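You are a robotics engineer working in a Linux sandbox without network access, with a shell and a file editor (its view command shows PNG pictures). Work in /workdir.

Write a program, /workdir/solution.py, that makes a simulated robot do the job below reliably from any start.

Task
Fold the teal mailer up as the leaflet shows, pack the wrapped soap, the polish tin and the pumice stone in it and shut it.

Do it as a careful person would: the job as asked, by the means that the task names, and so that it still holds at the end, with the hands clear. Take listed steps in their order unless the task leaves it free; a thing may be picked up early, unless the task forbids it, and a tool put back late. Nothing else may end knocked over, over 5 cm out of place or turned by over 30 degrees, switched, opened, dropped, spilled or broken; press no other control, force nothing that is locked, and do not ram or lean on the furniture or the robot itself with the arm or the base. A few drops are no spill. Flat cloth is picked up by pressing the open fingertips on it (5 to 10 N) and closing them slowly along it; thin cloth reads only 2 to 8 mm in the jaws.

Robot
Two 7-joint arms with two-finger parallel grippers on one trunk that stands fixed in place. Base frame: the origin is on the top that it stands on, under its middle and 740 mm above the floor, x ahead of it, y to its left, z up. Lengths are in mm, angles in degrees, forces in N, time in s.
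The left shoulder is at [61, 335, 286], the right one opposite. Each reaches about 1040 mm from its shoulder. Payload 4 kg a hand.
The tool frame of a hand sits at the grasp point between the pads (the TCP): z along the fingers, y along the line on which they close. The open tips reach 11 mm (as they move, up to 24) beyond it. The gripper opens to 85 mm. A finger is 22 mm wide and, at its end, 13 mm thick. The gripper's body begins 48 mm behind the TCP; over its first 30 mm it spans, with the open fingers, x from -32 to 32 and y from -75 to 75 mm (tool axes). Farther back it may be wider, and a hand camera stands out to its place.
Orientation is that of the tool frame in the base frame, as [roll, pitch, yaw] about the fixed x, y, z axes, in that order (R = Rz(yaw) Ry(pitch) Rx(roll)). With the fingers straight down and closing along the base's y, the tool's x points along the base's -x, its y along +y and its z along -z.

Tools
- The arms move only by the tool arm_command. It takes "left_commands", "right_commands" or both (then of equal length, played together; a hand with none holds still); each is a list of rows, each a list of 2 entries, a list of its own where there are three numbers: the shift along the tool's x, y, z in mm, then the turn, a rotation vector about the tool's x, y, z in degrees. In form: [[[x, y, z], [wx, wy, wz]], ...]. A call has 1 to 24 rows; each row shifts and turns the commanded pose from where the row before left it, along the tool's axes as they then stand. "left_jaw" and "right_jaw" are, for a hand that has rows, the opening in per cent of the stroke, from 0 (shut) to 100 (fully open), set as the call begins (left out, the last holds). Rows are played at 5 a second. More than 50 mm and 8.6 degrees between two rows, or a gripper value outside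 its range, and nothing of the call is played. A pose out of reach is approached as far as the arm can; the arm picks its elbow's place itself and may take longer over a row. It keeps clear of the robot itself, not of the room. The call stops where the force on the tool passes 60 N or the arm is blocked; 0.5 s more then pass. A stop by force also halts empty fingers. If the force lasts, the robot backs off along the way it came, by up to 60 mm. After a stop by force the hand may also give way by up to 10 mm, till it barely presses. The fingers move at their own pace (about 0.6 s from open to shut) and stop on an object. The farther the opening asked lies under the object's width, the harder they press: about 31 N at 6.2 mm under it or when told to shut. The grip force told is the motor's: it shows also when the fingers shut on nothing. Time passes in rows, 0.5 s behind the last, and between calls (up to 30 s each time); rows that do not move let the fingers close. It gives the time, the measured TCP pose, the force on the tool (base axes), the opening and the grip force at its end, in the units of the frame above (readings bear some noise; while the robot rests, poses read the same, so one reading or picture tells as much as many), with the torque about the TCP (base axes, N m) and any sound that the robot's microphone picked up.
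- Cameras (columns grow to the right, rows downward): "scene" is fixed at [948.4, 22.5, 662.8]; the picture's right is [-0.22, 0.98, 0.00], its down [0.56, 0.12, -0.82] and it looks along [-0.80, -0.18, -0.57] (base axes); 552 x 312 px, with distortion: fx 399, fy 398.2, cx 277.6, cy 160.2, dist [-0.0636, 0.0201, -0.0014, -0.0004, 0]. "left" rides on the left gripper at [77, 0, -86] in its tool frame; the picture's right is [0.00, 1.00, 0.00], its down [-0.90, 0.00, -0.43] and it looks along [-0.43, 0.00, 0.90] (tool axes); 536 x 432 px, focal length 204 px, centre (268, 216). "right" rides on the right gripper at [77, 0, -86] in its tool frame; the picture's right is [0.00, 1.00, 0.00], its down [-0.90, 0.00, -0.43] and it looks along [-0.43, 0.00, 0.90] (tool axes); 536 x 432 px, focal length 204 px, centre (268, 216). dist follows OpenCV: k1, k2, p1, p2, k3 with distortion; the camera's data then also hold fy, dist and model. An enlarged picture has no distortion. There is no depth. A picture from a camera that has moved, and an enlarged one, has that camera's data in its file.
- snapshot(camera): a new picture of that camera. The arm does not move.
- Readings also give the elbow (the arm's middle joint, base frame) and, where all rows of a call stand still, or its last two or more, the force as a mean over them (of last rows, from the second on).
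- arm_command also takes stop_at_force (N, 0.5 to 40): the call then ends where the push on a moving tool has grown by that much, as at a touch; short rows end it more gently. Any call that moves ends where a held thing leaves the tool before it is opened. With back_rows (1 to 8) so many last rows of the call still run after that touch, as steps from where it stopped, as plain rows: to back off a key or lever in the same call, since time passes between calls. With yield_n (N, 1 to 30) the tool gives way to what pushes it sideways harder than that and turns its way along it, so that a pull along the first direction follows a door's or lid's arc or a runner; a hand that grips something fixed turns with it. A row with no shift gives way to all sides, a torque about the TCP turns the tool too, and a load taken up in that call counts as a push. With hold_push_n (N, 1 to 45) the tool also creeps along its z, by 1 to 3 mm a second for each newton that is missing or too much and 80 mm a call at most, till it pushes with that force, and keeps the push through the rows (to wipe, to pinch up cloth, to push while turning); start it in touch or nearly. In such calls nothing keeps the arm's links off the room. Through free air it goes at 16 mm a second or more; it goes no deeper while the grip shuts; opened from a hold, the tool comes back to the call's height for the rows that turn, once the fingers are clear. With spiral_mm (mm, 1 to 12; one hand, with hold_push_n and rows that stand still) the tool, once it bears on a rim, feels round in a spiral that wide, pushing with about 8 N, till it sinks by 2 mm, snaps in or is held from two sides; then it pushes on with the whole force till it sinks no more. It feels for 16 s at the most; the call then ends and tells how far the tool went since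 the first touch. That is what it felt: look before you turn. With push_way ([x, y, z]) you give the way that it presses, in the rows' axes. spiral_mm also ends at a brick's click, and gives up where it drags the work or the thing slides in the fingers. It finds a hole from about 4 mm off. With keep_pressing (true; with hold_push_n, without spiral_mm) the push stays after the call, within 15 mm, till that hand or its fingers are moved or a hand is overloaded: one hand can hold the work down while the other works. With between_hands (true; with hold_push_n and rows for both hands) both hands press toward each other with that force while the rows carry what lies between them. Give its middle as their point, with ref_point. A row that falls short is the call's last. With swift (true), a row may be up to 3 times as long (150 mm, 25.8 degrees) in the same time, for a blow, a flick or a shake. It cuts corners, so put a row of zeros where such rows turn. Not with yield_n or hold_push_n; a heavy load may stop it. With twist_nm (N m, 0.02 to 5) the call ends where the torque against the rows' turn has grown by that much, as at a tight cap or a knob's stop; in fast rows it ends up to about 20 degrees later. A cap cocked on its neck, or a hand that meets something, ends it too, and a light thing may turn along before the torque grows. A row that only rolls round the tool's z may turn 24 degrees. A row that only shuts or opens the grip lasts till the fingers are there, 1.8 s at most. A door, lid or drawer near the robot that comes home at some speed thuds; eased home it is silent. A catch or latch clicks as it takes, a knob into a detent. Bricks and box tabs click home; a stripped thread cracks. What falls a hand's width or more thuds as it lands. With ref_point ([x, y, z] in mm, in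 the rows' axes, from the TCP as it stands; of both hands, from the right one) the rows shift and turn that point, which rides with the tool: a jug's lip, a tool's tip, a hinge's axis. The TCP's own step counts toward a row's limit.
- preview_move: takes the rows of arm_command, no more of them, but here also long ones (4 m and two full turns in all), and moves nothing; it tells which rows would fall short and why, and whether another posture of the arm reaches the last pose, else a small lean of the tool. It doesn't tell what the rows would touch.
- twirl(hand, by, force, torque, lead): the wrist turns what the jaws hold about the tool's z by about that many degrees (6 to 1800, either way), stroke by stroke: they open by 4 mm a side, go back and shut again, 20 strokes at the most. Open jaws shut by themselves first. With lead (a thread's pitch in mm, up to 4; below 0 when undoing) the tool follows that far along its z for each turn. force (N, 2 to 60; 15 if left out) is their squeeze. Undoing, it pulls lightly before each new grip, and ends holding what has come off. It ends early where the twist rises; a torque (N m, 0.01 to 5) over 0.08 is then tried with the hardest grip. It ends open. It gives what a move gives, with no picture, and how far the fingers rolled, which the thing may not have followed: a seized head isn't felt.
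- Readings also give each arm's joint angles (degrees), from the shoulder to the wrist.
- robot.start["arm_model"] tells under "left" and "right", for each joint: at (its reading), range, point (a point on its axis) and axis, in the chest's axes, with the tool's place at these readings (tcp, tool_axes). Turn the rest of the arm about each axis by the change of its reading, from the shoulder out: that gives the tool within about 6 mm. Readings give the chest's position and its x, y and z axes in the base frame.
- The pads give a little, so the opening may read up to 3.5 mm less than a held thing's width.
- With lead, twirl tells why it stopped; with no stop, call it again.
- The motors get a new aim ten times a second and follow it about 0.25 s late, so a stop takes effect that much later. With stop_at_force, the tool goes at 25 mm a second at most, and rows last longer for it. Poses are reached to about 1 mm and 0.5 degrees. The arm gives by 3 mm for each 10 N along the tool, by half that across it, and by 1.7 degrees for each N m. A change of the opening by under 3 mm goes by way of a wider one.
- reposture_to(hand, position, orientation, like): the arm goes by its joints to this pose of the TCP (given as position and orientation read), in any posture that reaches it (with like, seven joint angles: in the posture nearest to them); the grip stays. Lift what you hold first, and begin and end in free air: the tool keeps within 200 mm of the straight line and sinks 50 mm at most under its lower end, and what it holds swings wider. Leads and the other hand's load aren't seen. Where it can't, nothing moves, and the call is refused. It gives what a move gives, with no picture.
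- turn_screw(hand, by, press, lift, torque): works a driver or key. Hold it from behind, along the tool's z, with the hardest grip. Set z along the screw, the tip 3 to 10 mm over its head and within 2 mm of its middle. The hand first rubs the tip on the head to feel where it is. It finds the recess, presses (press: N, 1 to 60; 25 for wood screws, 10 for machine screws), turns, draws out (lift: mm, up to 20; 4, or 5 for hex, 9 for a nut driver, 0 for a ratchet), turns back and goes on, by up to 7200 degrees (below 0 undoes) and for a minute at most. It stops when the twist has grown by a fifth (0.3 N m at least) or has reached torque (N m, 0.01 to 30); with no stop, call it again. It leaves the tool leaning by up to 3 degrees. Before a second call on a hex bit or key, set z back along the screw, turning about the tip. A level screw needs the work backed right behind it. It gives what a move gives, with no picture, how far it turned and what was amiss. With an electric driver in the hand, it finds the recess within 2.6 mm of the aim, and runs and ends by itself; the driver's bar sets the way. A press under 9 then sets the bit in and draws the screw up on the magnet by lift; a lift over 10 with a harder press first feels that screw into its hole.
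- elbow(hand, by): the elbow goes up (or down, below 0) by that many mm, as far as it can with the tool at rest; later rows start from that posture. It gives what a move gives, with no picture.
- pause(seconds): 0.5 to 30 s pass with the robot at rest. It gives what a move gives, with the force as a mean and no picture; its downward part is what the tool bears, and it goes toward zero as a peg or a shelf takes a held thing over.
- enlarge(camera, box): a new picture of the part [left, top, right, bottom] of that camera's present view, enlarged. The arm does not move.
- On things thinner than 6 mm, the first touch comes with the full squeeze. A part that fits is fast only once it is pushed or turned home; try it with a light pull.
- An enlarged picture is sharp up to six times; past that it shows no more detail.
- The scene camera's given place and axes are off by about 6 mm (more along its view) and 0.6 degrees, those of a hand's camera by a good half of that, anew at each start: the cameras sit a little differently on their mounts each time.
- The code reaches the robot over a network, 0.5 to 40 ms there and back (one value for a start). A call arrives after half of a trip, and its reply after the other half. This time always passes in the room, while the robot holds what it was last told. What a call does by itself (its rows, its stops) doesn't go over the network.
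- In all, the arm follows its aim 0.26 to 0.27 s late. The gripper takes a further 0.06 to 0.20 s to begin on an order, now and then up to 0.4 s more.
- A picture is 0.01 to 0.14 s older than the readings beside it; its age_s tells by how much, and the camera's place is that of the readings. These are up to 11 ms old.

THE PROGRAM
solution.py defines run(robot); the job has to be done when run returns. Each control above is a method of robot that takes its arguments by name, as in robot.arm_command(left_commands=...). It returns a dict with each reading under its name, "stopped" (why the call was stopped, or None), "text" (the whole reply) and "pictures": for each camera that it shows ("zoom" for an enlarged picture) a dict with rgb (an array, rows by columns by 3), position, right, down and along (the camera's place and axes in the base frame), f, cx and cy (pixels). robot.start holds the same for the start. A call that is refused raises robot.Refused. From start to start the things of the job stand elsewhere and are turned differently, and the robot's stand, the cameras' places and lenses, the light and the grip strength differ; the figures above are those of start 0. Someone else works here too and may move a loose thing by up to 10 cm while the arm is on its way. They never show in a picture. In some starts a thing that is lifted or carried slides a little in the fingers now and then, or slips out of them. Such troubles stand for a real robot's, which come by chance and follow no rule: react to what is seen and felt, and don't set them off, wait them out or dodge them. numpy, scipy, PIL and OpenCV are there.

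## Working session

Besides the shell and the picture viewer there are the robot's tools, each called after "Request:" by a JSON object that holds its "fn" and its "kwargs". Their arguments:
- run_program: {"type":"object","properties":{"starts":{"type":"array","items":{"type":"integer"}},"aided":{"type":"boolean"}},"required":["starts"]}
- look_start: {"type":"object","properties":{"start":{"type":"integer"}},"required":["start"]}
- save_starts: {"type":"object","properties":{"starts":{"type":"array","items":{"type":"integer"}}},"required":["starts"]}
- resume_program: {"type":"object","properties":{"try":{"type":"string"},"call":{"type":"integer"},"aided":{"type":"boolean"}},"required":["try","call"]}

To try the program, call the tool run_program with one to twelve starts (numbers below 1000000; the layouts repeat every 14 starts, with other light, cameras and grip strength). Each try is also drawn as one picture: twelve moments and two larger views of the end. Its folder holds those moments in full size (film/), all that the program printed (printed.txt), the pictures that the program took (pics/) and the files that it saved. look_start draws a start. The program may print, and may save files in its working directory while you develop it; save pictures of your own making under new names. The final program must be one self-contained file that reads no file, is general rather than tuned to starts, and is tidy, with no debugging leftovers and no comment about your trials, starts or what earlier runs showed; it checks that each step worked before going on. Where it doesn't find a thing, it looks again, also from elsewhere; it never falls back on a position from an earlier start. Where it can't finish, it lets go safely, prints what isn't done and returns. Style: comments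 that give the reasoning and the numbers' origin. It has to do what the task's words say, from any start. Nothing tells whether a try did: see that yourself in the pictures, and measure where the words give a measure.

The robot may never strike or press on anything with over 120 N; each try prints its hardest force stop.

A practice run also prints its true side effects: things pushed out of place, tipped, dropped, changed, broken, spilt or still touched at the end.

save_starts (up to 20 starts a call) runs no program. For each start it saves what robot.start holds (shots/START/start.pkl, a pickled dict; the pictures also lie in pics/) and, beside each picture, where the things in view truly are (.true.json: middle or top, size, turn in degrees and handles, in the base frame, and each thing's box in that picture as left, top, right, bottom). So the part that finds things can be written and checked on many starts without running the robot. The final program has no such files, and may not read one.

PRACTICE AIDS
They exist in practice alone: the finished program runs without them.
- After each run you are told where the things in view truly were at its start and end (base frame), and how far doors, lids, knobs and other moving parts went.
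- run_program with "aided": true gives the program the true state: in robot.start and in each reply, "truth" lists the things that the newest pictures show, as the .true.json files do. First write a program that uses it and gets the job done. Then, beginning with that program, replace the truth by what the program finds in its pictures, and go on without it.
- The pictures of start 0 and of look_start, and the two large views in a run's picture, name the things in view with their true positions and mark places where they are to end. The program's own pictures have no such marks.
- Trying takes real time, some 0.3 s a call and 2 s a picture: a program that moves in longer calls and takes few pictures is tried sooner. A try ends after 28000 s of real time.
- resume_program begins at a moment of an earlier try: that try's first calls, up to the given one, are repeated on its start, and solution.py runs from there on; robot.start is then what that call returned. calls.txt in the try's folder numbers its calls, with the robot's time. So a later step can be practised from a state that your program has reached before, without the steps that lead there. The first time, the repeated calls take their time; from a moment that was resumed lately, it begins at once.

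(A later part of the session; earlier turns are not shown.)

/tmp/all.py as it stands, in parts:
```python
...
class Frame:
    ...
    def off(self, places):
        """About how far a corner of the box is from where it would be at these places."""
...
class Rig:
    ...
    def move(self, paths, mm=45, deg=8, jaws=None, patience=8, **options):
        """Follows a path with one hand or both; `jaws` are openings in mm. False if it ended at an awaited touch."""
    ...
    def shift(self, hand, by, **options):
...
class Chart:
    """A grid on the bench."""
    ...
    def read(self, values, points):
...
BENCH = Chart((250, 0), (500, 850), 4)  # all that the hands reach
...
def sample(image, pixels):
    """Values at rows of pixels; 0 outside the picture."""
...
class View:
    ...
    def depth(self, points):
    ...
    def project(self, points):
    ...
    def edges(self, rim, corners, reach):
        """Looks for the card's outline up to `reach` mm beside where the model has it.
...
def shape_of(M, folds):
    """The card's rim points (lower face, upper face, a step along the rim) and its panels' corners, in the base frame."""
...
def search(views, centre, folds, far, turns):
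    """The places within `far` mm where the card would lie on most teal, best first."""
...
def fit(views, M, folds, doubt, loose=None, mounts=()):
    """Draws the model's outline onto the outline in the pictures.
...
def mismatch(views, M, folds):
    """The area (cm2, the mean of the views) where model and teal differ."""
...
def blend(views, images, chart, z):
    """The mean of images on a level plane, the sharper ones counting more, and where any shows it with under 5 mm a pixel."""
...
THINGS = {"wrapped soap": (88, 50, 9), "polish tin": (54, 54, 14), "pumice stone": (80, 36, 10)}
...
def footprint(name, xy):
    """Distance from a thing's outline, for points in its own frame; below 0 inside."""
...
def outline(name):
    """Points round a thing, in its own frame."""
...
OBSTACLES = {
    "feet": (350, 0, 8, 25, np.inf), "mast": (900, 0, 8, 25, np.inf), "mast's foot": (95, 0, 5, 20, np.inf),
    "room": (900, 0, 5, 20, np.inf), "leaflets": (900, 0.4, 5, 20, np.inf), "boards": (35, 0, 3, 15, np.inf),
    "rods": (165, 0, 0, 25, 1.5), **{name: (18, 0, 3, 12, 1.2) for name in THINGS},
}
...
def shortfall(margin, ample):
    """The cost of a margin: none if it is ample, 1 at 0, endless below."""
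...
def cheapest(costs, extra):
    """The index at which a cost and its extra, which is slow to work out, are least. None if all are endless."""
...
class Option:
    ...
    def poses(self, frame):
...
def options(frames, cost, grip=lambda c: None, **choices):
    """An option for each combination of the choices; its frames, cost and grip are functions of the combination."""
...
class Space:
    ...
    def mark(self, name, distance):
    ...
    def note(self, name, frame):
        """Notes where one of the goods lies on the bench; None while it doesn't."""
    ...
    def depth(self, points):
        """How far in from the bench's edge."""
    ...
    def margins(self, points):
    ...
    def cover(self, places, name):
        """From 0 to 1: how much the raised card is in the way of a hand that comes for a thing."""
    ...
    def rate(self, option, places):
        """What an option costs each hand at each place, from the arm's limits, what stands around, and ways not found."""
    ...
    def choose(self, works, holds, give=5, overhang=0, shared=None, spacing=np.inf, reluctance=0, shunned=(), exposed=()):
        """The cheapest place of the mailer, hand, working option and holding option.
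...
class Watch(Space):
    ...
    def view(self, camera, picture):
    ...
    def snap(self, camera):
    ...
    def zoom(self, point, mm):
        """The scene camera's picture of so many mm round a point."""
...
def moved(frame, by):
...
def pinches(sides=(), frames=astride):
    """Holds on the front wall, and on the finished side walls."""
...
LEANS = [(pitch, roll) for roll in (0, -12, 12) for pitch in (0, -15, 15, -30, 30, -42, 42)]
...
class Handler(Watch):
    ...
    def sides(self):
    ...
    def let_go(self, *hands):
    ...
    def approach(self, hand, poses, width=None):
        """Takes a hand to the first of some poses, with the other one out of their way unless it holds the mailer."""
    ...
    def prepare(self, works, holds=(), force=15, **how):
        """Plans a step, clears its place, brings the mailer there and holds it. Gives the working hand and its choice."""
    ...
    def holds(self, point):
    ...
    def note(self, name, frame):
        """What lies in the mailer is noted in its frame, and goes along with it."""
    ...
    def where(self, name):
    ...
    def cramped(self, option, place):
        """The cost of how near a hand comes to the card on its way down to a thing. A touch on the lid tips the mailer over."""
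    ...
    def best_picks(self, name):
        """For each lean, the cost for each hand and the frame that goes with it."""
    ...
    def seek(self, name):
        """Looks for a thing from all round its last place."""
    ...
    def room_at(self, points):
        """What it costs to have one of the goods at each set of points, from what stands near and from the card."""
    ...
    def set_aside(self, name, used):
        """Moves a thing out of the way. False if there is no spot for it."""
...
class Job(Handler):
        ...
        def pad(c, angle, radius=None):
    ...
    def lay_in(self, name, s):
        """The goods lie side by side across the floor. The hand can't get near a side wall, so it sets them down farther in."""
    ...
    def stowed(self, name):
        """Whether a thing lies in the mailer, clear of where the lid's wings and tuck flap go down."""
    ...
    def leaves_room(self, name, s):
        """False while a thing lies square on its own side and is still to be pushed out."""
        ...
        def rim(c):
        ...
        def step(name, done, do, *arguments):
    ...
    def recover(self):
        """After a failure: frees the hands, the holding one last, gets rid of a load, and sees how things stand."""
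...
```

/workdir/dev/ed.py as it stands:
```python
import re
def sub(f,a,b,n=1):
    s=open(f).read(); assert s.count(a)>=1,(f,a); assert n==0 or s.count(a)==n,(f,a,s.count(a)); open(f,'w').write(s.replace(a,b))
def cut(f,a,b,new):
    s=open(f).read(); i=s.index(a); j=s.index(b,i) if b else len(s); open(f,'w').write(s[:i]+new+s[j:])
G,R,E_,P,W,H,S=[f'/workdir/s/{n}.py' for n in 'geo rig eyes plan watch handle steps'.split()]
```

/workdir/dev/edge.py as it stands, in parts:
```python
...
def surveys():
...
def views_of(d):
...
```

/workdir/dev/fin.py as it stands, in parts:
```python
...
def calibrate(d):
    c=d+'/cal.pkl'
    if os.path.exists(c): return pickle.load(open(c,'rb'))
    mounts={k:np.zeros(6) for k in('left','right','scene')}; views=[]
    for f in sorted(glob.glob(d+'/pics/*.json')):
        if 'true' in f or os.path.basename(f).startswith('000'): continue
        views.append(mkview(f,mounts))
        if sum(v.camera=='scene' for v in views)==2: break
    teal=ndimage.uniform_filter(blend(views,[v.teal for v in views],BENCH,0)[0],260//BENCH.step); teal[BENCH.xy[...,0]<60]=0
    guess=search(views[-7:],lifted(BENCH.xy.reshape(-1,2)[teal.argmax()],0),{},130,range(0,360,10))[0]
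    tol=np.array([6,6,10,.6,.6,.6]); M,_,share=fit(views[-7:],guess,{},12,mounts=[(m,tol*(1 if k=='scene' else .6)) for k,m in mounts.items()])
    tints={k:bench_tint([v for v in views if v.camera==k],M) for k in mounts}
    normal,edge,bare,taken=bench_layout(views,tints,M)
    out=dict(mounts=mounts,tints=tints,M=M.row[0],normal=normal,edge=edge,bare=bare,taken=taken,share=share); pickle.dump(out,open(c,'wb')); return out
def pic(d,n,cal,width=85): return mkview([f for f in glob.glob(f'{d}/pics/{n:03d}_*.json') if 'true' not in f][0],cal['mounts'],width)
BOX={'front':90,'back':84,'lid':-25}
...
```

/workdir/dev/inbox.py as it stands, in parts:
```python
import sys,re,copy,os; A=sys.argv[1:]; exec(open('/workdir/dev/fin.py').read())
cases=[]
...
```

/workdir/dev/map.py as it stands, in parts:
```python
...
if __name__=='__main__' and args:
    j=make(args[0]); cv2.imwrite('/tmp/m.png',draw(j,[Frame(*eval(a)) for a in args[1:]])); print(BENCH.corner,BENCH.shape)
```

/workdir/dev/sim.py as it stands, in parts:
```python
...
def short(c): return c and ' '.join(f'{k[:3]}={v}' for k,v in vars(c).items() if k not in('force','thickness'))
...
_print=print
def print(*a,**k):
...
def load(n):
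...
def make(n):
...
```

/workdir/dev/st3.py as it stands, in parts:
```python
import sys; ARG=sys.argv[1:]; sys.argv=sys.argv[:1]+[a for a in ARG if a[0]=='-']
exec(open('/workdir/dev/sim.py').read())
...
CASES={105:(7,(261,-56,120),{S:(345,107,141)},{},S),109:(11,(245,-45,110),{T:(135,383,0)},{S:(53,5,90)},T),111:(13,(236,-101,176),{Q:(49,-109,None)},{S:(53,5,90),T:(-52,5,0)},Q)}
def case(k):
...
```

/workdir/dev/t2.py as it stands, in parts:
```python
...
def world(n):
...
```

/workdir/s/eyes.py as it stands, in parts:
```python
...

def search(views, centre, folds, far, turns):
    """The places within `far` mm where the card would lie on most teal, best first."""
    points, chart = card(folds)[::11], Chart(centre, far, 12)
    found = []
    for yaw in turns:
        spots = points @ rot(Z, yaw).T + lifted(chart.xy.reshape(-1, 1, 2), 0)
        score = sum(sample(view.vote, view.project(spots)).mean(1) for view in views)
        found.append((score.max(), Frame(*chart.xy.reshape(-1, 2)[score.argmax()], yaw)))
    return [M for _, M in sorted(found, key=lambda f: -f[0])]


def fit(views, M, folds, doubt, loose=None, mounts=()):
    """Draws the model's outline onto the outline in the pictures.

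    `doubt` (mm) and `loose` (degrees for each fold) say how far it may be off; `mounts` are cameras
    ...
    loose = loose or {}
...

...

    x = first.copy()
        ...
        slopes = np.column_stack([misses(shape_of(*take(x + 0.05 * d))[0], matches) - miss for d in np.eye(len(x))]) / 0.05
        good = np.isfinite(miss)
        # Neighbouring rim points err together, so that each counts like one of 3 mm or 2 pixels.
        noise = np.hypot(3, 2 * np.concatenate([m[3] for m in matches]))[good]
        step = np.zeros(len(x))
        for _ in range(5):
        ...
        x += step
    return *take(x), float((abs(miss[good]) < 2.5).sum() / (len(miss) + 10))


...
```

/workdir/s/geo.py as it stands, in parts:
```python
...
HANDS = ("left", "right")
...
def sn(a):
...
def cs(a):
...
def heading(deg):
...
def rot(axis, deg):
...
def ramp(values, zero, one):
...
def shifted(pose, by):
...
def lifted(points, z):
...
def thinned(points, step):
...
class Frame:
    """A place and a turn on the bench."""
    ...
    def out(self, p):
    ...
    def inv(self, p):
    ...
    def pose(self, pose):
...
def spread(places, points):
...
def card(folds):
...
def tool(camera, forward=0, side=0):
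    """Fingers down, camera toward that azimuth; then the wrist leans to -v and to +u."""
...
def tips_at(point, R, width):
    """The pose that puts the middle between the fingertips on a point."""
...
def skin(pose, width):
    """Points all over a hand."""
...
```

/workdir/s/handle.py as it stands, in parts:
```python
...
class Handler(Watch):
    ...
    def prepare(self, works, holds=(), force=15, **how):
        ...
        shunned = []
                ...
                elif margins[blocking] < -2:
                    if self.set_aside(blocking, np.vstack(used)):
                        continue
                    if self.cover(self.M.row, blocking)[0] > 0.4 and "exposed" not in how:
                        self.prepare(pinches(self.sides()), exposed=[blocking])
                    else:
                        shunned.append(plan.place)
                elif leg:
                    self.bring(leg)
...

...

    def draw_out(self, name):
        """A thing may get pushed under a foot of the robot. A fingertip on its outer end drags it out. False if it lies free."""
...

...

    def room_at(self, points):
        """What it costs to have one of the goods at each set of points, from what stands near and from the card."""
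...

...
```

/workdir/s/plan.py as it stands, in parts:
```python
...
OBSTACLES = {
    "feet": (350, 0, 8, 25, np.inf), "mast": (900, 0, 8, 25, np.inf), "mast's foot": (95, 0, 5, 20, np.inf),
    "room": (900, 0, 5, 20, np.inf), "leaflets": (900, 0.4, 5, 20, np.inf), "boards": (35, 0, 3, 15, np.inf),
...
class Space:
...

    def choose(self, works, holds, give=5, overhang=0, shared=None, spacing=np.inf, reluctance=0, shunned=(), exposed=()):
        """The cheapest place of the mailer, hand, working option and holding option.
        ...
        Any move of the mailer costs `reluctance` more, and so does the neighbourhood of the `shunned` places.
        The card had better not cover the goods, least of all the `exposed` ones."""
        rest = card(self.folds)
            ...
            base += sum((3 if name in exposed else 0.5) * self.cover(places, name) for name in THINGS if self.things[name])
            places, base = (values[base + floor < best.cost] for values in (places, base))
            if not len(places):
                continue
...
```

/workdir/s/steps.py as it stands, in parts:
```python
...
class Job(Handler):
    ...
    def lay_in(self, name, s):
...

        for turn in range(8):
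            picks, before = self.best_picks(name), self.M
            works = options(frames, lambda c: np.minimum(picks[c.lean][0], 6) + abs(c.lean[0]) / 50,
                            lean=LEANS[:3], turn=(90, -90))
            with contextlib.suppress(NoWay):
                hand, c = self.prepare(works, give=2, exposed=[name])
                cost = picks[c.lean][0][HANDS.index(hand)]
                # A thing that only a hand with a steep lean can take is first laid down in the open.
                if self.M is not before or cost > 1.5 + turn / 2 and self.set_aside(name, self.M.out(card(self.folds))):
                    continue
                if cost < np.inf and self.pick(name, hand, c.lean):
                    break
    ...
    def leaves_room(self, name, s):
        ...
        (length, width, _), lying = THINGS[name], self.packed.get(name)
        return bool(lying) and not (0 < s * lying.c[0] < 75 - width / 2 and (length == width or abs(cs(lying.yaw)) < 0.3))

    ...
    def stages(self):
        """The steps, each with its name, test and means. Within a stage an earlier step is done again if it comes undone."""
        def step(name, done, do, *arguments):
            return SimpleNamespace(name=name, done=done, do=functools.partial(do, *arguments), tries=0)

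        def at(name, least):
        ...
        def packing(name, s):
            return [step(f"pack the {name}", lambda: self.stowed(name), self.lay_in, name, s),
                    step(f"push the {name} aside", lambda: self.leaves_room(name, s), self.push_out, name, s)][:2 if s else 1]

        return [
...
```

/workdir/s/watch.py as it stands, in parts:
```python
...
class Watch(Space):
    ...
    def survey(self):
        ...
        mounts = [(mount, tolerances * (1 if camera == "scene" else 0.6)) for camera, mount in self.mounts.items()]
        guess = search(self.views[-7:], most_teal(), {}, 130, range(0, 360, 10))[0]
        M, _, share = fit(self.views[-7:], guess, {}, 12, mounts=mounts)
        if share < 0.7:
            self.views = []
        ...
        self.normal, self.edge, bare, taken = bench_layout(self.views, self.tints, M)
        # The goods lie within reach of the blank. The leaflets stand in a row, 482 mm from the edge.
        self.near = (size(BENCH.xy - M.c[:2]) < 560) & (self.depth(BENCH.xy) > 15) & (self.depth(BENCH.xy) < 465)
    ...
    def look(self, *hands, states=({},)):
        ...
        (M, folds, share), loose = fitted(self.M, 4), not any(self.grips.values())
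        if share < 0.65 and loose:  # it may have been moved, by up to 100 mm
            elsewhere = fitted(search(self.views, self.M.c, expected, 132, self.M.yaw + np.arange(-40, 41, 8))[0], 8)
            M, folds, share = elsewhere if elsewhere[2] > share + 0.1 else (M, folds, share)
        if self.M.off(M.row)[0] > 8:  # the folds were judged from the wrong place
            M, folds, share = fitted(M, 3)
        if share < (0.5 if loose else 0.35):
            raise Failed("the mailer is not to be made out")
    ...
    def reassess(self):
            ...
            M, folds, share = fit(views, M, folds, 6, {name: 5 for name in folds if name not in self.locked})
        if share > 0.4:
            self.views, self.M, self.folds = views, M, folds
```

```bash
cd /workdir && python3 - <<'EOF'
exec(open('dev/ed.py').read())
s=open(H).read()
a=s.index('    def draw_out(self, name):'); b=s.index('    def room_at(self, points):')
s=s[:a]+'''    def drags(self, name):
        """The ways in which a fingertip on a thing's leading end drags it by 85 mm, their places, and each hand's costs."""
        def frames(c):
            swerve = rot(Z, c.swerve)
            on = tips_at(swerve @ (0, 11 * cs(c.lean), 18 + 11 * sn(c.lean)), swerve @ tool(c.camera, c.lean), 0), 0, {}
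            return [moved(on, swerve @ (0, -20, 50)), on, moved(on, -85 * V)]

        frame, (length, width, _), (pick, turns) = self.where(name), THINGS[name], self.picks(name, LEANS[0])
        ways = options(frames, lambda c: abs(c.lean - 25) / 100 + abs(c.swerve) / 200,
                       camera=(90, -90), lean=(10, 25, 40, 52), swerve=(0, -35, 35))
        headings = np.array([heading(angle) for angle in range(0, 360, 15)])
        inner = frame.out(lifted(outline(name) * (1 - 16 / length, 1 - 16 / width), 0))
        places = np.column_stack([inner[(headings @ inner.T).argmax(1), :2], range(90, 450, 15)])
        ends = frame.out(lifted(outline(name), 0)) + 85 * headings[:, None]
        self.mark(name, 999)
        takes = [min(2, self.rate(pick, frame.row + turns + 85 * way).min()) for way in headings]
        costs = np.array([self.rate(way, places) for way in ways]) + self.room_at(ends) + takes
        self.note(name, frame)
        return ways, places, costs + shortfall(self.depth(ends).min(1) - 10, 25)

    def draw_out(self, name):
        """Drags a thing into the open, from where the fingers can't get round it. False if there is no need, or no way."""
        rig, frame = self.rig, self.where(name)
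        underfoot = min(footprint(name, frame.inv(p * (1, 1, 0))) for p in (Z, *rig.shoulder.values())) < 52
        if name in self.packed or not underfoot and min(costs.min() for costs, _ in self.best_picks(name).values()) < 3:
            return False
        ways, places, costs = self.drags(name)
        best = cheapest(costs, lambda k, h, i: self.cramped(ways[k], places[i]))
        if best is None:
            return False
        hand, (above, on, end) = HANDS[best[1]], ways[best[0]].poses(Frame(*places[best[2]]))
        self.let_go(*HANDS)
        self.approach(hand, [above, on, end], 0)
        rig.move({hand: [shifted(on, 8 * Z)]}, 15)
        if not rig.move({hand: [shifted(on, -6 * Z)]}, 3, stop_at_force=4):
            rig.move({hand: [shifted(rig.aim[hand], end[0] - on[0])]}, 5, hold_push_n=8, push_way=(-on[1][2]).tolist())
            rig.aim[hand] = rig.pose(hand)
        rig.shift(hand, 70 * Z, mm=20)
        if not self.spot(name, [self.snap(hand), self.zoom(end[0], 150)], end[0], 140):
            self.seek(name)
        return True

    def uncover(self, name):
        """Takes the mailer out of the way of the hand that could best come for a thing. False if it is not in that way."""
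        if name in self.packed or self.folds.get("front", 0) < 45:
            return False
        frame, (ways, places, costs) = self.where(name), self.drags(name)
        found = [(cost + 1, way, place) for way, row in zip(ways, costs.min(1)) for cost, place in zip(row, places)]
        self.mark(name, 999)
        for way, turns in (self.picks(name, lean) for lean in LEANS):
            found += zip(self.rate(way, frame.row + turns).min(0), itertools.repeat(way), frame.row + turns)
        self.note(name, frame)
        cost, way, place = min(found, key=lambda each: each[0])
        if cost == np.inf or self.cramped(way, place) < 0.5:
            return False
        hand = np.vstack([skin(pose, width) for pose, width, _ in way.frames])
        self.prepare(pinches(self.sides()), exposed=[name], spared=cKDTree(Frame(*place).out(hand)))
        return True

'''+s[b:]
open(H,'w').write(s)
sub(H,'''                    if self.set_aside(blocking, np.vstack(used)):
                        continue
                    if self.cover(self.M.row, blocking)[0] > 0.4 and "exposed" not in how:
                        self.prepare(pinches(self.sides()), exposed=[blocking])
                    else:
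                        shunned.append(plan.place)
''','''                    if not (self.set_aside(blocking, np.vstack(used)) or "spared" not in how and self.uncover(blocking)):
                        shunned.append(plan.place)
''')
sub(P,'''    def choose(self, works, holds, give=5, overhang=0, shared=None, spacing=np.inf, reluctance=0, shunned=(), exposed=()):''',
'''    def choose(self, works, holds, give=5, overhang=0, shared=None, spacing=np.inf, reluctance=0, shunned=(), exposed=(),
               spared=None):''')
sub(P,'''        The card had better not cover the goods, least of all the `exposed` ones."""''','''        The card had better not cover the goods, least of all the `exposed` ones, nor come near the `spared` points."""''')
sub(P,'''            places, base = (values[base + floor < best.cost] for values in (places, base))
''','''            if spared:
                base += 6 * ramp(spared.query(spread(places, thinned(rest, 20)), distance_upper_bound=50)[0].min(1), 40, 15)
            places, base = (values[base + floor < best.cost] for values in (places, base))
''')
sub(S,'''        for turn in range(8):
            picks, before = self.best_picks(name), self.M
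''','''        def freed(cost):
            """A thing that only a hand with a steep lean can take, or none, is first brought into the open."""
            return cost > 1.5 + turn / 2 and (self.set_aside(name, self.M.out(card(self.folds))) or self.uncover(name))

        for turn in range(10):
            picks, before = self.best_picks(name), self.M
''')
sub(S,'''                hand, c = self.prepare(works, give=2, exposed=[name])
                cost = picks[c.lean][0][HANDS.index(hand)]
                # A thing that only a hand with a steep lean can take is first laid down in the open.
                if self.M is not before or cost > 1.5 + turn / 2 and self.set_aside(name, self.M.out(card(self.folds))):
                    continue
''','''                if freed(min(picks[lean][0].min() for lean in LEANS[:3])):
                    continue
                hand, c = self.prepare(works, give=2, exposed=[name])
                cost = picks[c.lean][0][HANDS.index(hand)]
                if self.M is not before or freed(cost):
                    continue
''')
sub(S,'''        def step(name, done, do, *arguments):
            return SimpleNamespace(name=name, done=done, do=functools.partial(do, *arguments), tries=0)
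''','''        def step(name, test, do, *arguments, passable=lambda: False):
            """After three tries, a result that is only `passable` will do."""
            this = SimpleNamespace(name=name, do=functools.partial(do, *arguments), tries=0)
            this.done = lambda: test() or this.tries >= 3 and passable()
            return this
''')
sub(S,'''            return [step(f"pack the {name}", lambda: self.stowed(name), self.lay_in, name, s),
                    step(f"push the {name} aside", lambda: self.leaves_room(name, s), self.push_out, name, s)][:2 if s else 1]
''','''            inside = dict(passable=lambda: name in self.packed)
            pack = step(f"pack the {name}", lambda: self.stowed(name), self.lay_in, name, s, **inside)
            push = step(f"push the {name} aside", lambda: self.leaves_room(name, s), self.push_out, name, s, **inside)
            return [pack, push] if s else [pack]
''')
sub(S,"0 < s * lying.c[0] < 75 - width / 2","0 < s * lying.c[0] < 73 - width / 2")
EOF
grep -n "def ramp" -A3 s/geo.py
cat > /tmp/t4.py <<'EOF'
exec(open('/workdir/dev/st3.py').read())
import time
for k in CASES:
    j,name=case(k); t=time.time(); d0=j.draw_out
    def dr(n):
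        r=d0(n); r and j.notes.append(f'drag->{j.things[n].c[:2].round()}'); return r
    j.draw_out=dr
    def spot(n,views,centre,far,*a,j=j):
        fr=traceback.extract_stack()[-2]
        if fr.name=='draw_out':
            L=sys._getframe(1).f_locals; f=j.things[n]; j.note(n,Frame(*(f.c+L['end'][0]-L['on'][0])[:2],f.yaw)); print('   drag',L['hand'],short(L['ways'][L['best'][0]].choice),L['costs'][L['best']].round(2))
        elif j.holds(centre): j.note(n,Frame(*centre[:2],j.where(n).yaw))
        return True
    j.spot=spot
    try: j.lay_in(name,{S:1,T:-1,Q:0}[name])
    except Failed as e: print('FAILED',e)
    print(k,j.notes,j.stowed(name),round(time.time()-t))
EOF
python3 /tmp/t4.py
```

```text
68:def ramp(values, zero, one):
69-    return np.clip((values - zero) / (one - zero), 0, 1)
70-
71-
   drag left cam=-90 lea=25 swe=-35 0.59
105 ['drag->[367.  25.]', ' soap->[367, 25]', 'stone->[230, 150]'] True 7
   drag left cam=-90 lea=52 swe=0 1.07
109 ['drag->[195. 323.]', 'h tin->[195, 323]'] True 1
   drag left cam=-90 lea=10 swe=0 0.84
111 ['drag->[   6. -183.]', 'stone->[6, -183]', 'carryR(0.2)->[229, -50, 164]'] True 2
```

```bash
cd /workdir && cat runs/091_start100/printed.txt runs/091_start107/printed.txt; for r in 100 107 111; do ls runs/091_start$r/pics | grep png | sort -n | sed 's/.png//' | awk '{a[NR]=$1} /scene/ && NR>15 {print a[NR-8],a[NR-7],a[NR-6],"..",$1}' | head -4; echo; done; grep -h "FAILED the mailer is not to be made" runs/0[89]*/log.txt | wc -l; grep -B1 "FAILED the mailer is not to be made" runs/0[89]*/log.txt | grep look | cut -c1-150
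```

```text
Could not roll the first side wall: the mailer is not to be made out
Could not pack the wrapped soap: the mailer is not to be made out
Could not pack the wrapped soap: the mailer is not to be made out
Could not push the wrapped soap aside: the mailer is not to be made out
Could not push the wrapped soap aside: it did not hold
Could not shut the lid: it did not hold
452_right 453_zoom 466_left .. 504_scene
1029_right 1030_zoom 1054_left .. 1092_scene
1120_right 1121_zoom 1146_left .. 1180_scene

551_left 552_zoom 560_left .. 594_scene
609_left 610_zoom 623_left .. 653_scene
919_left 920_zoom 933_left .. 967_scene

824_right 825_zoom 839_left .. 879_scene
892_right 893_zoom 908_left .. 955_scene
954_right 955_scene 968_left .. 1016_scene
1015_right 1016_scene 1027_left .. 1076_scene

5
runs/082_start55/log.txt-   look#340 [ 304.9 -288.    75. ] dM=[19, 9],-19.0,tilt4 share 0.00 fw=90/93 rfe=-13/-12 lfe=-12/-12 bw=85/65 rbe=-17/-18 lb
runs/087_start82/log.txt-   look#749 [221.3 -39.2 149.1] dM=[-1, 2],-0.1 share 0.00 bw=79/91 l=-16/91 rlw=104/96 llw=101/97 tf=53/88 0.3s
runs/090_start86/log.txt-   look#271 [ 339.6 -360.    90. ] dM=[55, 29],-40.0,tilt4 share 0.00 fw=90/92 rfe=-10/-11 lfe=-11/-10 bw=84/69 rbe=-13/-10 l
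runs/090_start87/log.txt-   look#519 [248.  -49.4 104.5] dM=[-1, 0],0.5 share 0.00 l=-34/-33 0.4s
runs/090_start92/log.txt-   look#534 [276.7 -21.9  90.2] dM=[-1, -1],-0.2 share 0.00 l=-29/-31 0.3s
```

```bash
cd /workdir && cat > /tmp/t5.py <<'EOF'
exec(open('/workdir/dev/fin.py').read())
def show(views,M,folds):
    ims=[]; rim,corners=shape_of(M,folds)
    for v in views:
        i,face,out,pixel,found=v.edges(rim,corners,3); at=v.project(rim[i,face]); miss=((at-found)*out).sum(1)*pixel
        im=np.uint8(v.rgb*(0.6+0.4*v.open[...,None])).copy()
        for p,m in zip(at,miss): cv2.circle(im,tuple(np.int32(p)),1,(255,255,0) if abs(m)<2.5 else (255,0,0),-1)
        print('  ',v.camera,len(i),(abs(miss)<2.5).sum(),np.isnan(miss).sum()); ims.append(np.pad(im,((0,432-im.shape[0]),(0,552-im.shape[1]),(0,0))))
    return np.hstack(ims)
rows=[]
for run,n in(('090_start87',519),('090_start92',534)):
    L=load(run,n); M,folds,share=fit(L.views,L.M,L.folds,4,{'lid':4}); print(share,L.M.inv(L.TM.c)); rows.append(show(L.views,M,folds)[:340])
d='runs/091_start100'; cal=calibrate(d)
views=[pic(d,1029,cal,58),pic(d,1030,cal)]; vs=[pic(d,int(os.path.basename(f).split('_')[0]),cal) for f in glob.glob(d+'/pics/*.json') if 1030<int(os.path.basename(f).split('_')[0])<=1092 and 'true' not in f]
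c=search(vs,np.array([230,-200,0]),BOX,250,range(0,200,10)); M=min((fit(vs,m,BOX,8,{'lid':5})[0] for m in c[:6]),key=lambda m:mismatch(vs,m,BOX)); print(M.row)
M,folds,share=fit(views,M,{**BOX,'lid':-29},4,{'lid':4}); print(M.row,share); rows.append(show(views,M,folds)[:340])
cv2.imwrite('/tmp/m.png',np.vstack(rows)[...,::-1])
EOF
python3 /tmp/t5.py
```

```text
0.5326876513317191 [-0.6  0.2  0. ]
   right 164 153 3
   scene 238 68 22
0.5148247978436657 [-1.1 -1.3  0. ]
   left 167 129 3
   scene 195 60 6
[[218.9 -72.7 164.5]]
[[219.1 -78.1 164.9]] 0.4837837837837838
   right 165 107 6
   scene 195 69 29
```

View /tmp/m.png

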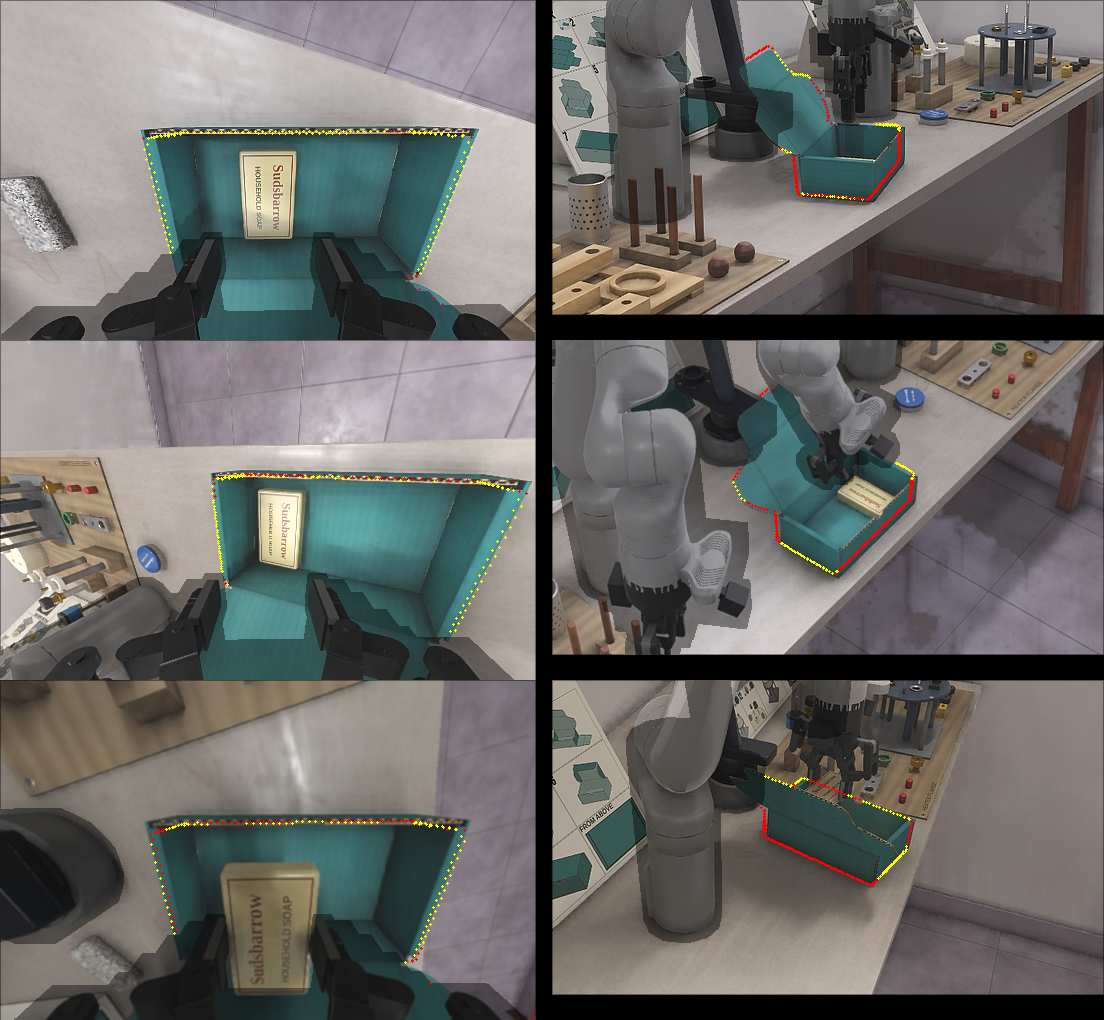

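```bash
cd /workdir && python3 - <<'EOF'
exec(open('dev/ed.py').read())
sub(E_,'''        good = np.isfinite(miss)
        # Neighbouring rim points err together, so that each counts like one of 3 mm or 2 pixels.
        noise = np.hypot(3, 2 * np.concatenate([m[3] for m in matches]))[good]
''','''        good = np.isfinite(miss)
        # Neighbouring rim points err together, so that each counts like one of 3 mm or 2 pixels.
        noise = np.hypot(3, 2 * np.concatenate([m[3] for m in matches]))[good]
''')
sub(E_,"float((abs(miss[good]) < 2.5).sum() / (len(miss) + 10))","float((abs(miss[good]) < noise).sum() / (len(miss) + 10))")
EOF
cat > /tmp/t6.py <<'EOF'
exec(open('/workdir/dev/fin.py').read())
old={}; exec(''.join(open(f'/workdir/backup/s_091/{f}.py').read() for f in('geo','rig','eyes')),old)
rng=np.random.default_rng(int(A[0])); files=sorted(glob.glob('/workdir/runs/090_*/look*.pkl')); G=[];B=[];Sr=[]
for f in rng.choice(files,45,replace=False):
    L=load(f.split('/')[-2],int(f[-8:-4]))
    if len(L.views)>3 or L.M.off(L.TM.row)[0]>8: continue
    loose={k:4 for k in L.folds if k not in L.d['before'][2]}
    G.append([F(L.views,L.M,L.folds,4,loose)[2] for F in(old['fit'],fit)])
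    M=Frame(*(L.M.c+rng.uniform(25,90)*heading(rng.uniform(0,360)))[:2],L.M.yaw+rng.uniform(-15,15))
    r=[F(L.views,M,L.folds,4,loose) for F in(old['fit'],fit)]
    if r[1][0].off(L.M.row)[0]>12: B.append([x[2] for x in r])
    c=search(L.views,M.c,L.folds,132,M.yaw+np.arange(-40,41,8))
    Sr.append([fit(L.views,m,L.folds,8,loose)[0].off(L.M.row)[0] for m in(c[0],min(c,key=lambda m:mismatch(L.views,m,L.folds)))])
print('good',np.round(100*np.percentile(G,[0,5,20,50],0).T),'bad',np.round(100*np.percentile(B,[50,80,95,100],0).T),'search ok',(np.array(Sr)<8).sum(0),len(Sr))
EOF
(OMP_NUM_THREADS=1 python3 /tmp/t6.py 1 & OMP_NUM_THREADS=1 python3 /tmp/t6.py 2; wait)
```

```text
good [[53. 75. 83. 89.]
 [66. 83. 90. 94.]] bad [[10. 29. 47. 65.]
 [16. 39. 62. 83.]] search ok [30 41] 45
good [[68. 70. 78. 89.]
 [79. 83. 88. 94.]] bad [[11. 20. 34. 38.]
 [16. 33. 43. 61.]] search ok [29 41] 43
```

```bash
cd /workdir && python3 - <<'EOF'
exec(open('dev/ed.py').read())
s=open(E_).read(); a=s.index('def search('); b=s.index('def fit(')
s=s[:a]+'''def search(views, centre, folds, far, turns):
    """The card's place within `far` mm: for each turn where it would lie on most teal, and of these the best match."""
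    points, chart = card(folds)[::11], Chart(centre, far, 12)
    found = []
    for yaw in turns:
        spots = points @ rot(Z, yaw).T + lifted(chart.xy.reshape(-1, 1, 2), 0)
        score = sum(sample(view.vote, view.project(spots)).mean(1) for view in views)
        found.append(Frame(*chart.xy.reshape(-1, 2)[score.argmax()], yaw))
    return min(found, key=lambda M: mismatch(views, M, folds))


'''+s[b:]
open(E_,'w').write(s)
sub(W,"130, range(0, 360, 10))[0]","130, range(0, 360, 10))")
sub(W,"self.M.yaw + np.arange(-40, 41, 8))[0], 8)","self.M.yaw + np.arange(-40, 41, 8)), 8)")
sub(W,"self.M.yaw + np.arange(-40, 41, 8))[0]\n","self.M.yaw + np.arange(-40, 41, 8))\n")
sub(W,"if share < 0.7:","if share < 0.75:")
sub(W,"if share < 0.65 and loose:  # it may have been moved, by up to 100 mm","if share < 0.8 and loose:  # A true fit has about 0.9. The mailer may have been moved, by up to 100 mm.")
sub(W,"(0.5 if loose else 0.35)","(0.58 if loose else 0.42)")
sub(W,"if share > 0.4:","if share > 0.48:")
EOF
sed -i 's/range(0,360,10))\[0\]/range(0,360,10))/' dev/fin.py
cat > /tmp/t7.py <<'EOF'
import sys; part=int(sys.argv[1]); sys.argv=sys.argv[:1]
exec(open('/workdir/dev/edge.py').read())
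for n,d in sorted(surveys().items())[part::2]:
    try: views,M,W_,T=views_of(d)
    except Exception as e: continue
    for v in views: v.mount=np.zeros(6)
    teal=ndimage.uniform_filter(blend(views,[v.teal for v in views],BENCH,0)[0],260//BENCH.step); teal[BENCH.xy[...,0]<60]=0
    g=search(views[-7:],lifted(BENCH.xy.reshape(-1,2)[teal.argmax()],0),{},130,range(0,360,10))
    print(n,int(M.off(g.row)[0]),end=' | ')
EOF
(OMP_NUM_THREADS=1 python3 /tmp/t7.py 0 & OMP_NUM_THREADS=1 python3 /tmp/t7.py 1; wait)
```

```text
3 10 | 6 11 | 9 3 | 11 10 | 14 14 | 21 15 | 32 17 | 39 6 | 45 4 | 47 21 | 49 16 | 53 9 | 55 2 | 63 17 | 71 15 | 79 13 | 82 17 | 87 10 | 89 22 | 92 11 | 97 2 | 1 20 | 5 23 | 8 12 | 10 5 | 13 8 | 16 11 | 31 4 | 36 12 | 44 12 | 46 19 | 48 18 | 50 17 | 54 14 | 56 9 | 70 8 | 77 26 | 81 13 | 86 7 | 88 13 | 90 12 | 94 7 | 
```

```bash
cd /workdir && cat > dev/stress.py <<'EOF'
# packing with displaced goods, from recorded states
exec(open('/workdir/dev/st3.py').read().replace("[a for a in ARG if a[0]=='-']","[]"))
import glob,re,time
states={}
for f in sorted(glob.glob('/workdir/runs/0[89]*/log.txt')):
    run=f.split('/')[-2]; m=re.search(r'=== (\d+) pack the wrapped soap',open(f).read())
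    if m and glob.glob(f'/workdir/runs/{run}/world.pkl'): states[int(run.split('start')[1])%14]=f'{run}:{m[1]}'
def rig_up(j):
    def spot(n,views,centre,far,*a,j=j):
        if traceback.extract_stack()[-2].name=='draw_out':
            L=sys._getframe(1).f_locals; f=j.things[n]; j.note(n,Frame(*(f.c+L['end'][0]-L['on'][0])[:2],f.yaw)); j.notes.append('drag')
        elif j.holds(centre): j.note(n,Frame(*centre[:2],j.where(n).yaw))
        return True
    j.spot=spot; u0=j.uncover
    def un(n):
        r=u0(n); j.notes.append(f'uncover{r}'); return r
    j.uncover=un
def displaced(key,name,seed):
    j=make(key); j.folds['back']=84; j.locked.add('back'); rng=np.random.default_rng(seed); f=j.things[name]; j.mark(name,999); cb=cKDTree(j.M.out(card(j.folds)[card(j.folds)[:,2]<25])[:,:2])
    for _ in range(99):
        g=Frame(*(f.c+rng.uniform(50,100)*heading(rng.uniform(0,360)))[:2],f.yaw+rng.uniform(-25,25)); rim=g.out(lifted(outline(name),0)); m=dict(zip(OBSTACLES,j.margins(rim)))
        if j.depth(rim).min()>3 and min(m[k] for k in('boards',"mast's foot",'leaflets',*THINGS))>-4 and cb.query(rim[:,:2])[0].min()>4 and not j.holds(g.c) and m['feet']>-45: break
    j.note(name,g); rig_up(j); return j,g
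if ARG and ARG[0] in('0','1'):
  for lay,key in sorted(states.items())[int(ARG[0])::2]:
    for i,name in enumerate(THINGS):
        for seed in range(int(ARG[1]),int(ARG[2])):
            j,g=displaced(key,name,seed*100+lay*3+i); t=time.time(); ok=False
            for k in range(3):
                try: j.lay_in(name,(1,-1,0)[i]); ok=True; break
                except Failed as e: j.notes.append(f'FAILED({str(e)[-22:]})'); j.tried.append(j.attempted); j.recover()
            if not ok or k or len(j.notes)>4: _print('OK ' if ok else 'BAD',key,name[-5:],seed*100+lay*3+i,g.row[0].round(),j.notes[:9],len(j.notes),round(time.time()-t),flush=True)
  _print('done')
EOF
(OMP_NUM_THREADS=1 timeout 560 python3 dev/stress.py 0 0 4 > /tmp/sA 2>&1 & OMP_NUM_THREADS=1 timeout 560 python3 dev/stress.py 1 0 4 > /tmp/sB 2>&1; wait); cut -c1-300 /tmp/sA /tmp/sB
```

```text
OK  087_start70:13 h tin 101 [133.  84.   9.] ['carryL(0.0)->[285, -47, 135]', 'FAILED(ot between the fingers)', 'carryR(0.2)->[274, -50, 131]'] 3 2
OK  087_start70:13 h tin 301 [184.  78.  12.] ['carryL(0.5)->[234, -98, 120]', 'FAILED(ot between the fingers)', 'carryR(0.8)->[234, -98, 120]', 'carryR(0.0)->[206, -118, 131]'] 4 7
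OK  090_start86:14 stone 308 [ -50. -635.  152.] ['carryL(1.1)->[223, -144, 60]', 'FAILED(ot between the fingers)', 'carryL(0.9)->[218, -130, 71]'] 3 1
BAD 090_start88:12 h tin 213 [ 89. 112.  -5.] ['NOWAYr:put', 'NOWAYr:put', 'NOWAYr:put', 'NOWAYr:put', 'NOWAYr:put', 'NOWAYr:put', 'NOWAYr:put', 'NOWAYr:put', 'NOWAYr:put'] 33 55
OK  090_start88:12 h tin 313 [ 91. 140. -24.] ['carryL(0.0)->[282, -24, 120]', 'FAILED(ot between the fingers)', 'carryR(0.2)->[264, -10, 131]'] 3 4
OK  090_start90:12 h tin 119 [115. 106.  16.] ['carryL(0.0)->[259, -61, 119]', 'FAILED(ot between the fingers)', 'carryR(0.2)->[275, -57, 130]'] 3 4
OK  090_start90:12 stone 120 [174. 121.  43.] ['carryL(0.0)->[233, -68, 104]', 'FAILED(ot between the fingers)', 'carryR(0.2)->[266, -48, 115]'] 3 1
OK  090_start92:12 h tin 125 [ 88. 289.  -5.] ['h tin->False', 'carryL(-0.2)->[277, -70, 90]', 'FAILED(ot between the fingers)', 'h tin->False', 'carryL(0.0)->[272, -79, 86]', 'uncoverTrue', 'h tin->[170, 230]'] 7 8
BAD 090_start92:12 h tin 225 [108. 318.  25.] ['h tin->False', 'uncoverFalse', 'h tin->False', 'uncoverFalse', 'h tin->False', 'uncoverFalse', 'h tin->False', 'uncoverFalse', 'h tin->False'] 123 73
BAD 087_start82:12 h tin 137 [ 10. 285.  -4.] ['h tin->False', 'uncoverFalse', 'h tin->False', 'uncoverFalse', 'h tin->False', 'uncoverFalse', 'h tin->False', 'uncoverFalse', 'h tin->False'] 123 58
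OK  087_start82:12 h tin 237 [ 65. 113. -21.] ['carryL(0.0)->[246, -94, 106]', 'FAILED(ot between the fingers)', 'carryR(0.2)->[254, -80, 101]'] 3 2
OK  087_start82:12 stone 138 [125. 134. 102.] ['carryL(0.0)->[246, -70, 106]', 'FAILED(ot between the fingers)', 'carryR(0.2)->[241, -80, 101]'] 3 1
done
OK  087_start71:12 stone 305 [ 80. 112. 135.] ['carryL(0.0)->[244, -96, 105]', 'FAILED(ot between the fingers)', 'carryR(0.2)->[239, -106, 101]'] 3 1
BAD 090_start89:12 stone 17 [  8. 281.  33.] ['stone->False', 'uncoverFalse', 'stone->False', 'uncoverFalse', 'stone->False', 'uncoverFalse', 'stone->False', 'uncoverFalse', 'stone->False'] 123 49
OK  087_start77:13  soap 21 [183.  84. 145.] ['carryL(0.7)->[244, -74, 135]', 'FAILED(ot between the fingers)', 'carryR(0.8)->[263, -128, 120]', 'carryR(0.0)->[208, -120, 131]'] 4 8
OK  087_start79:12 stone 229 [160. 120. 145.] ['NOWAYr:put', 'NOWAYr:put', 'NOWAYr:put', 'NOWAYr:put', 'NOWAYr:put', 'NOWAYr:put', 'NOWAYr:put', 'NOWAYr:put', 'NOWAYr:put'] 26 42
OK  087_start81:12 stone 135 [ -5. 294.  80.] ['stone->False', 'carryL(-0.2)->[296, -144, 105]', 'FAILED(ot between the fingers)', 'stone->False', 'carryL(0.0)->[265, -130, 116]', 'uncoverTrue', 'drag', 'stone->[38, 220]'] 8 5
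OK  082_start55:17  soap 239 [ 292. -559.  191.] ['carryL(0.5)->[318, -240, 90]', 'FAILED(ot between the fingers)', 'carryR(0.8)->[318, -192, 90]', 'carryR(0.0)->[274, -178, 86]'] 4 7
OK  082_start55:17  soap 339 [ 230. -627.  178.] ['carryL(0.5)->[318, -240, 90]', 'FAILED(ot between the fingers)', 'carryR(0.8)->[318, -192, 90]', 'carryR(0.0)->[274, -178, 86]'] 4 8
OK  082_start55:17 h tin 340 [230. -19.   4.] ['carryL(0.5)->[344, -264, 60]', 'FAILED(ot between the fingers)'] 2 4
BAD 082_start55:17 stone 41 [ -39. -307.  296.] ['stone->False', 'uncoverFalse', 'stone->False', 'uncoverFalse', 'stone->False', 'uncoverFalse', 'stone->False', 'uncoverFalse', 'stone->False'] 123 54
done
```

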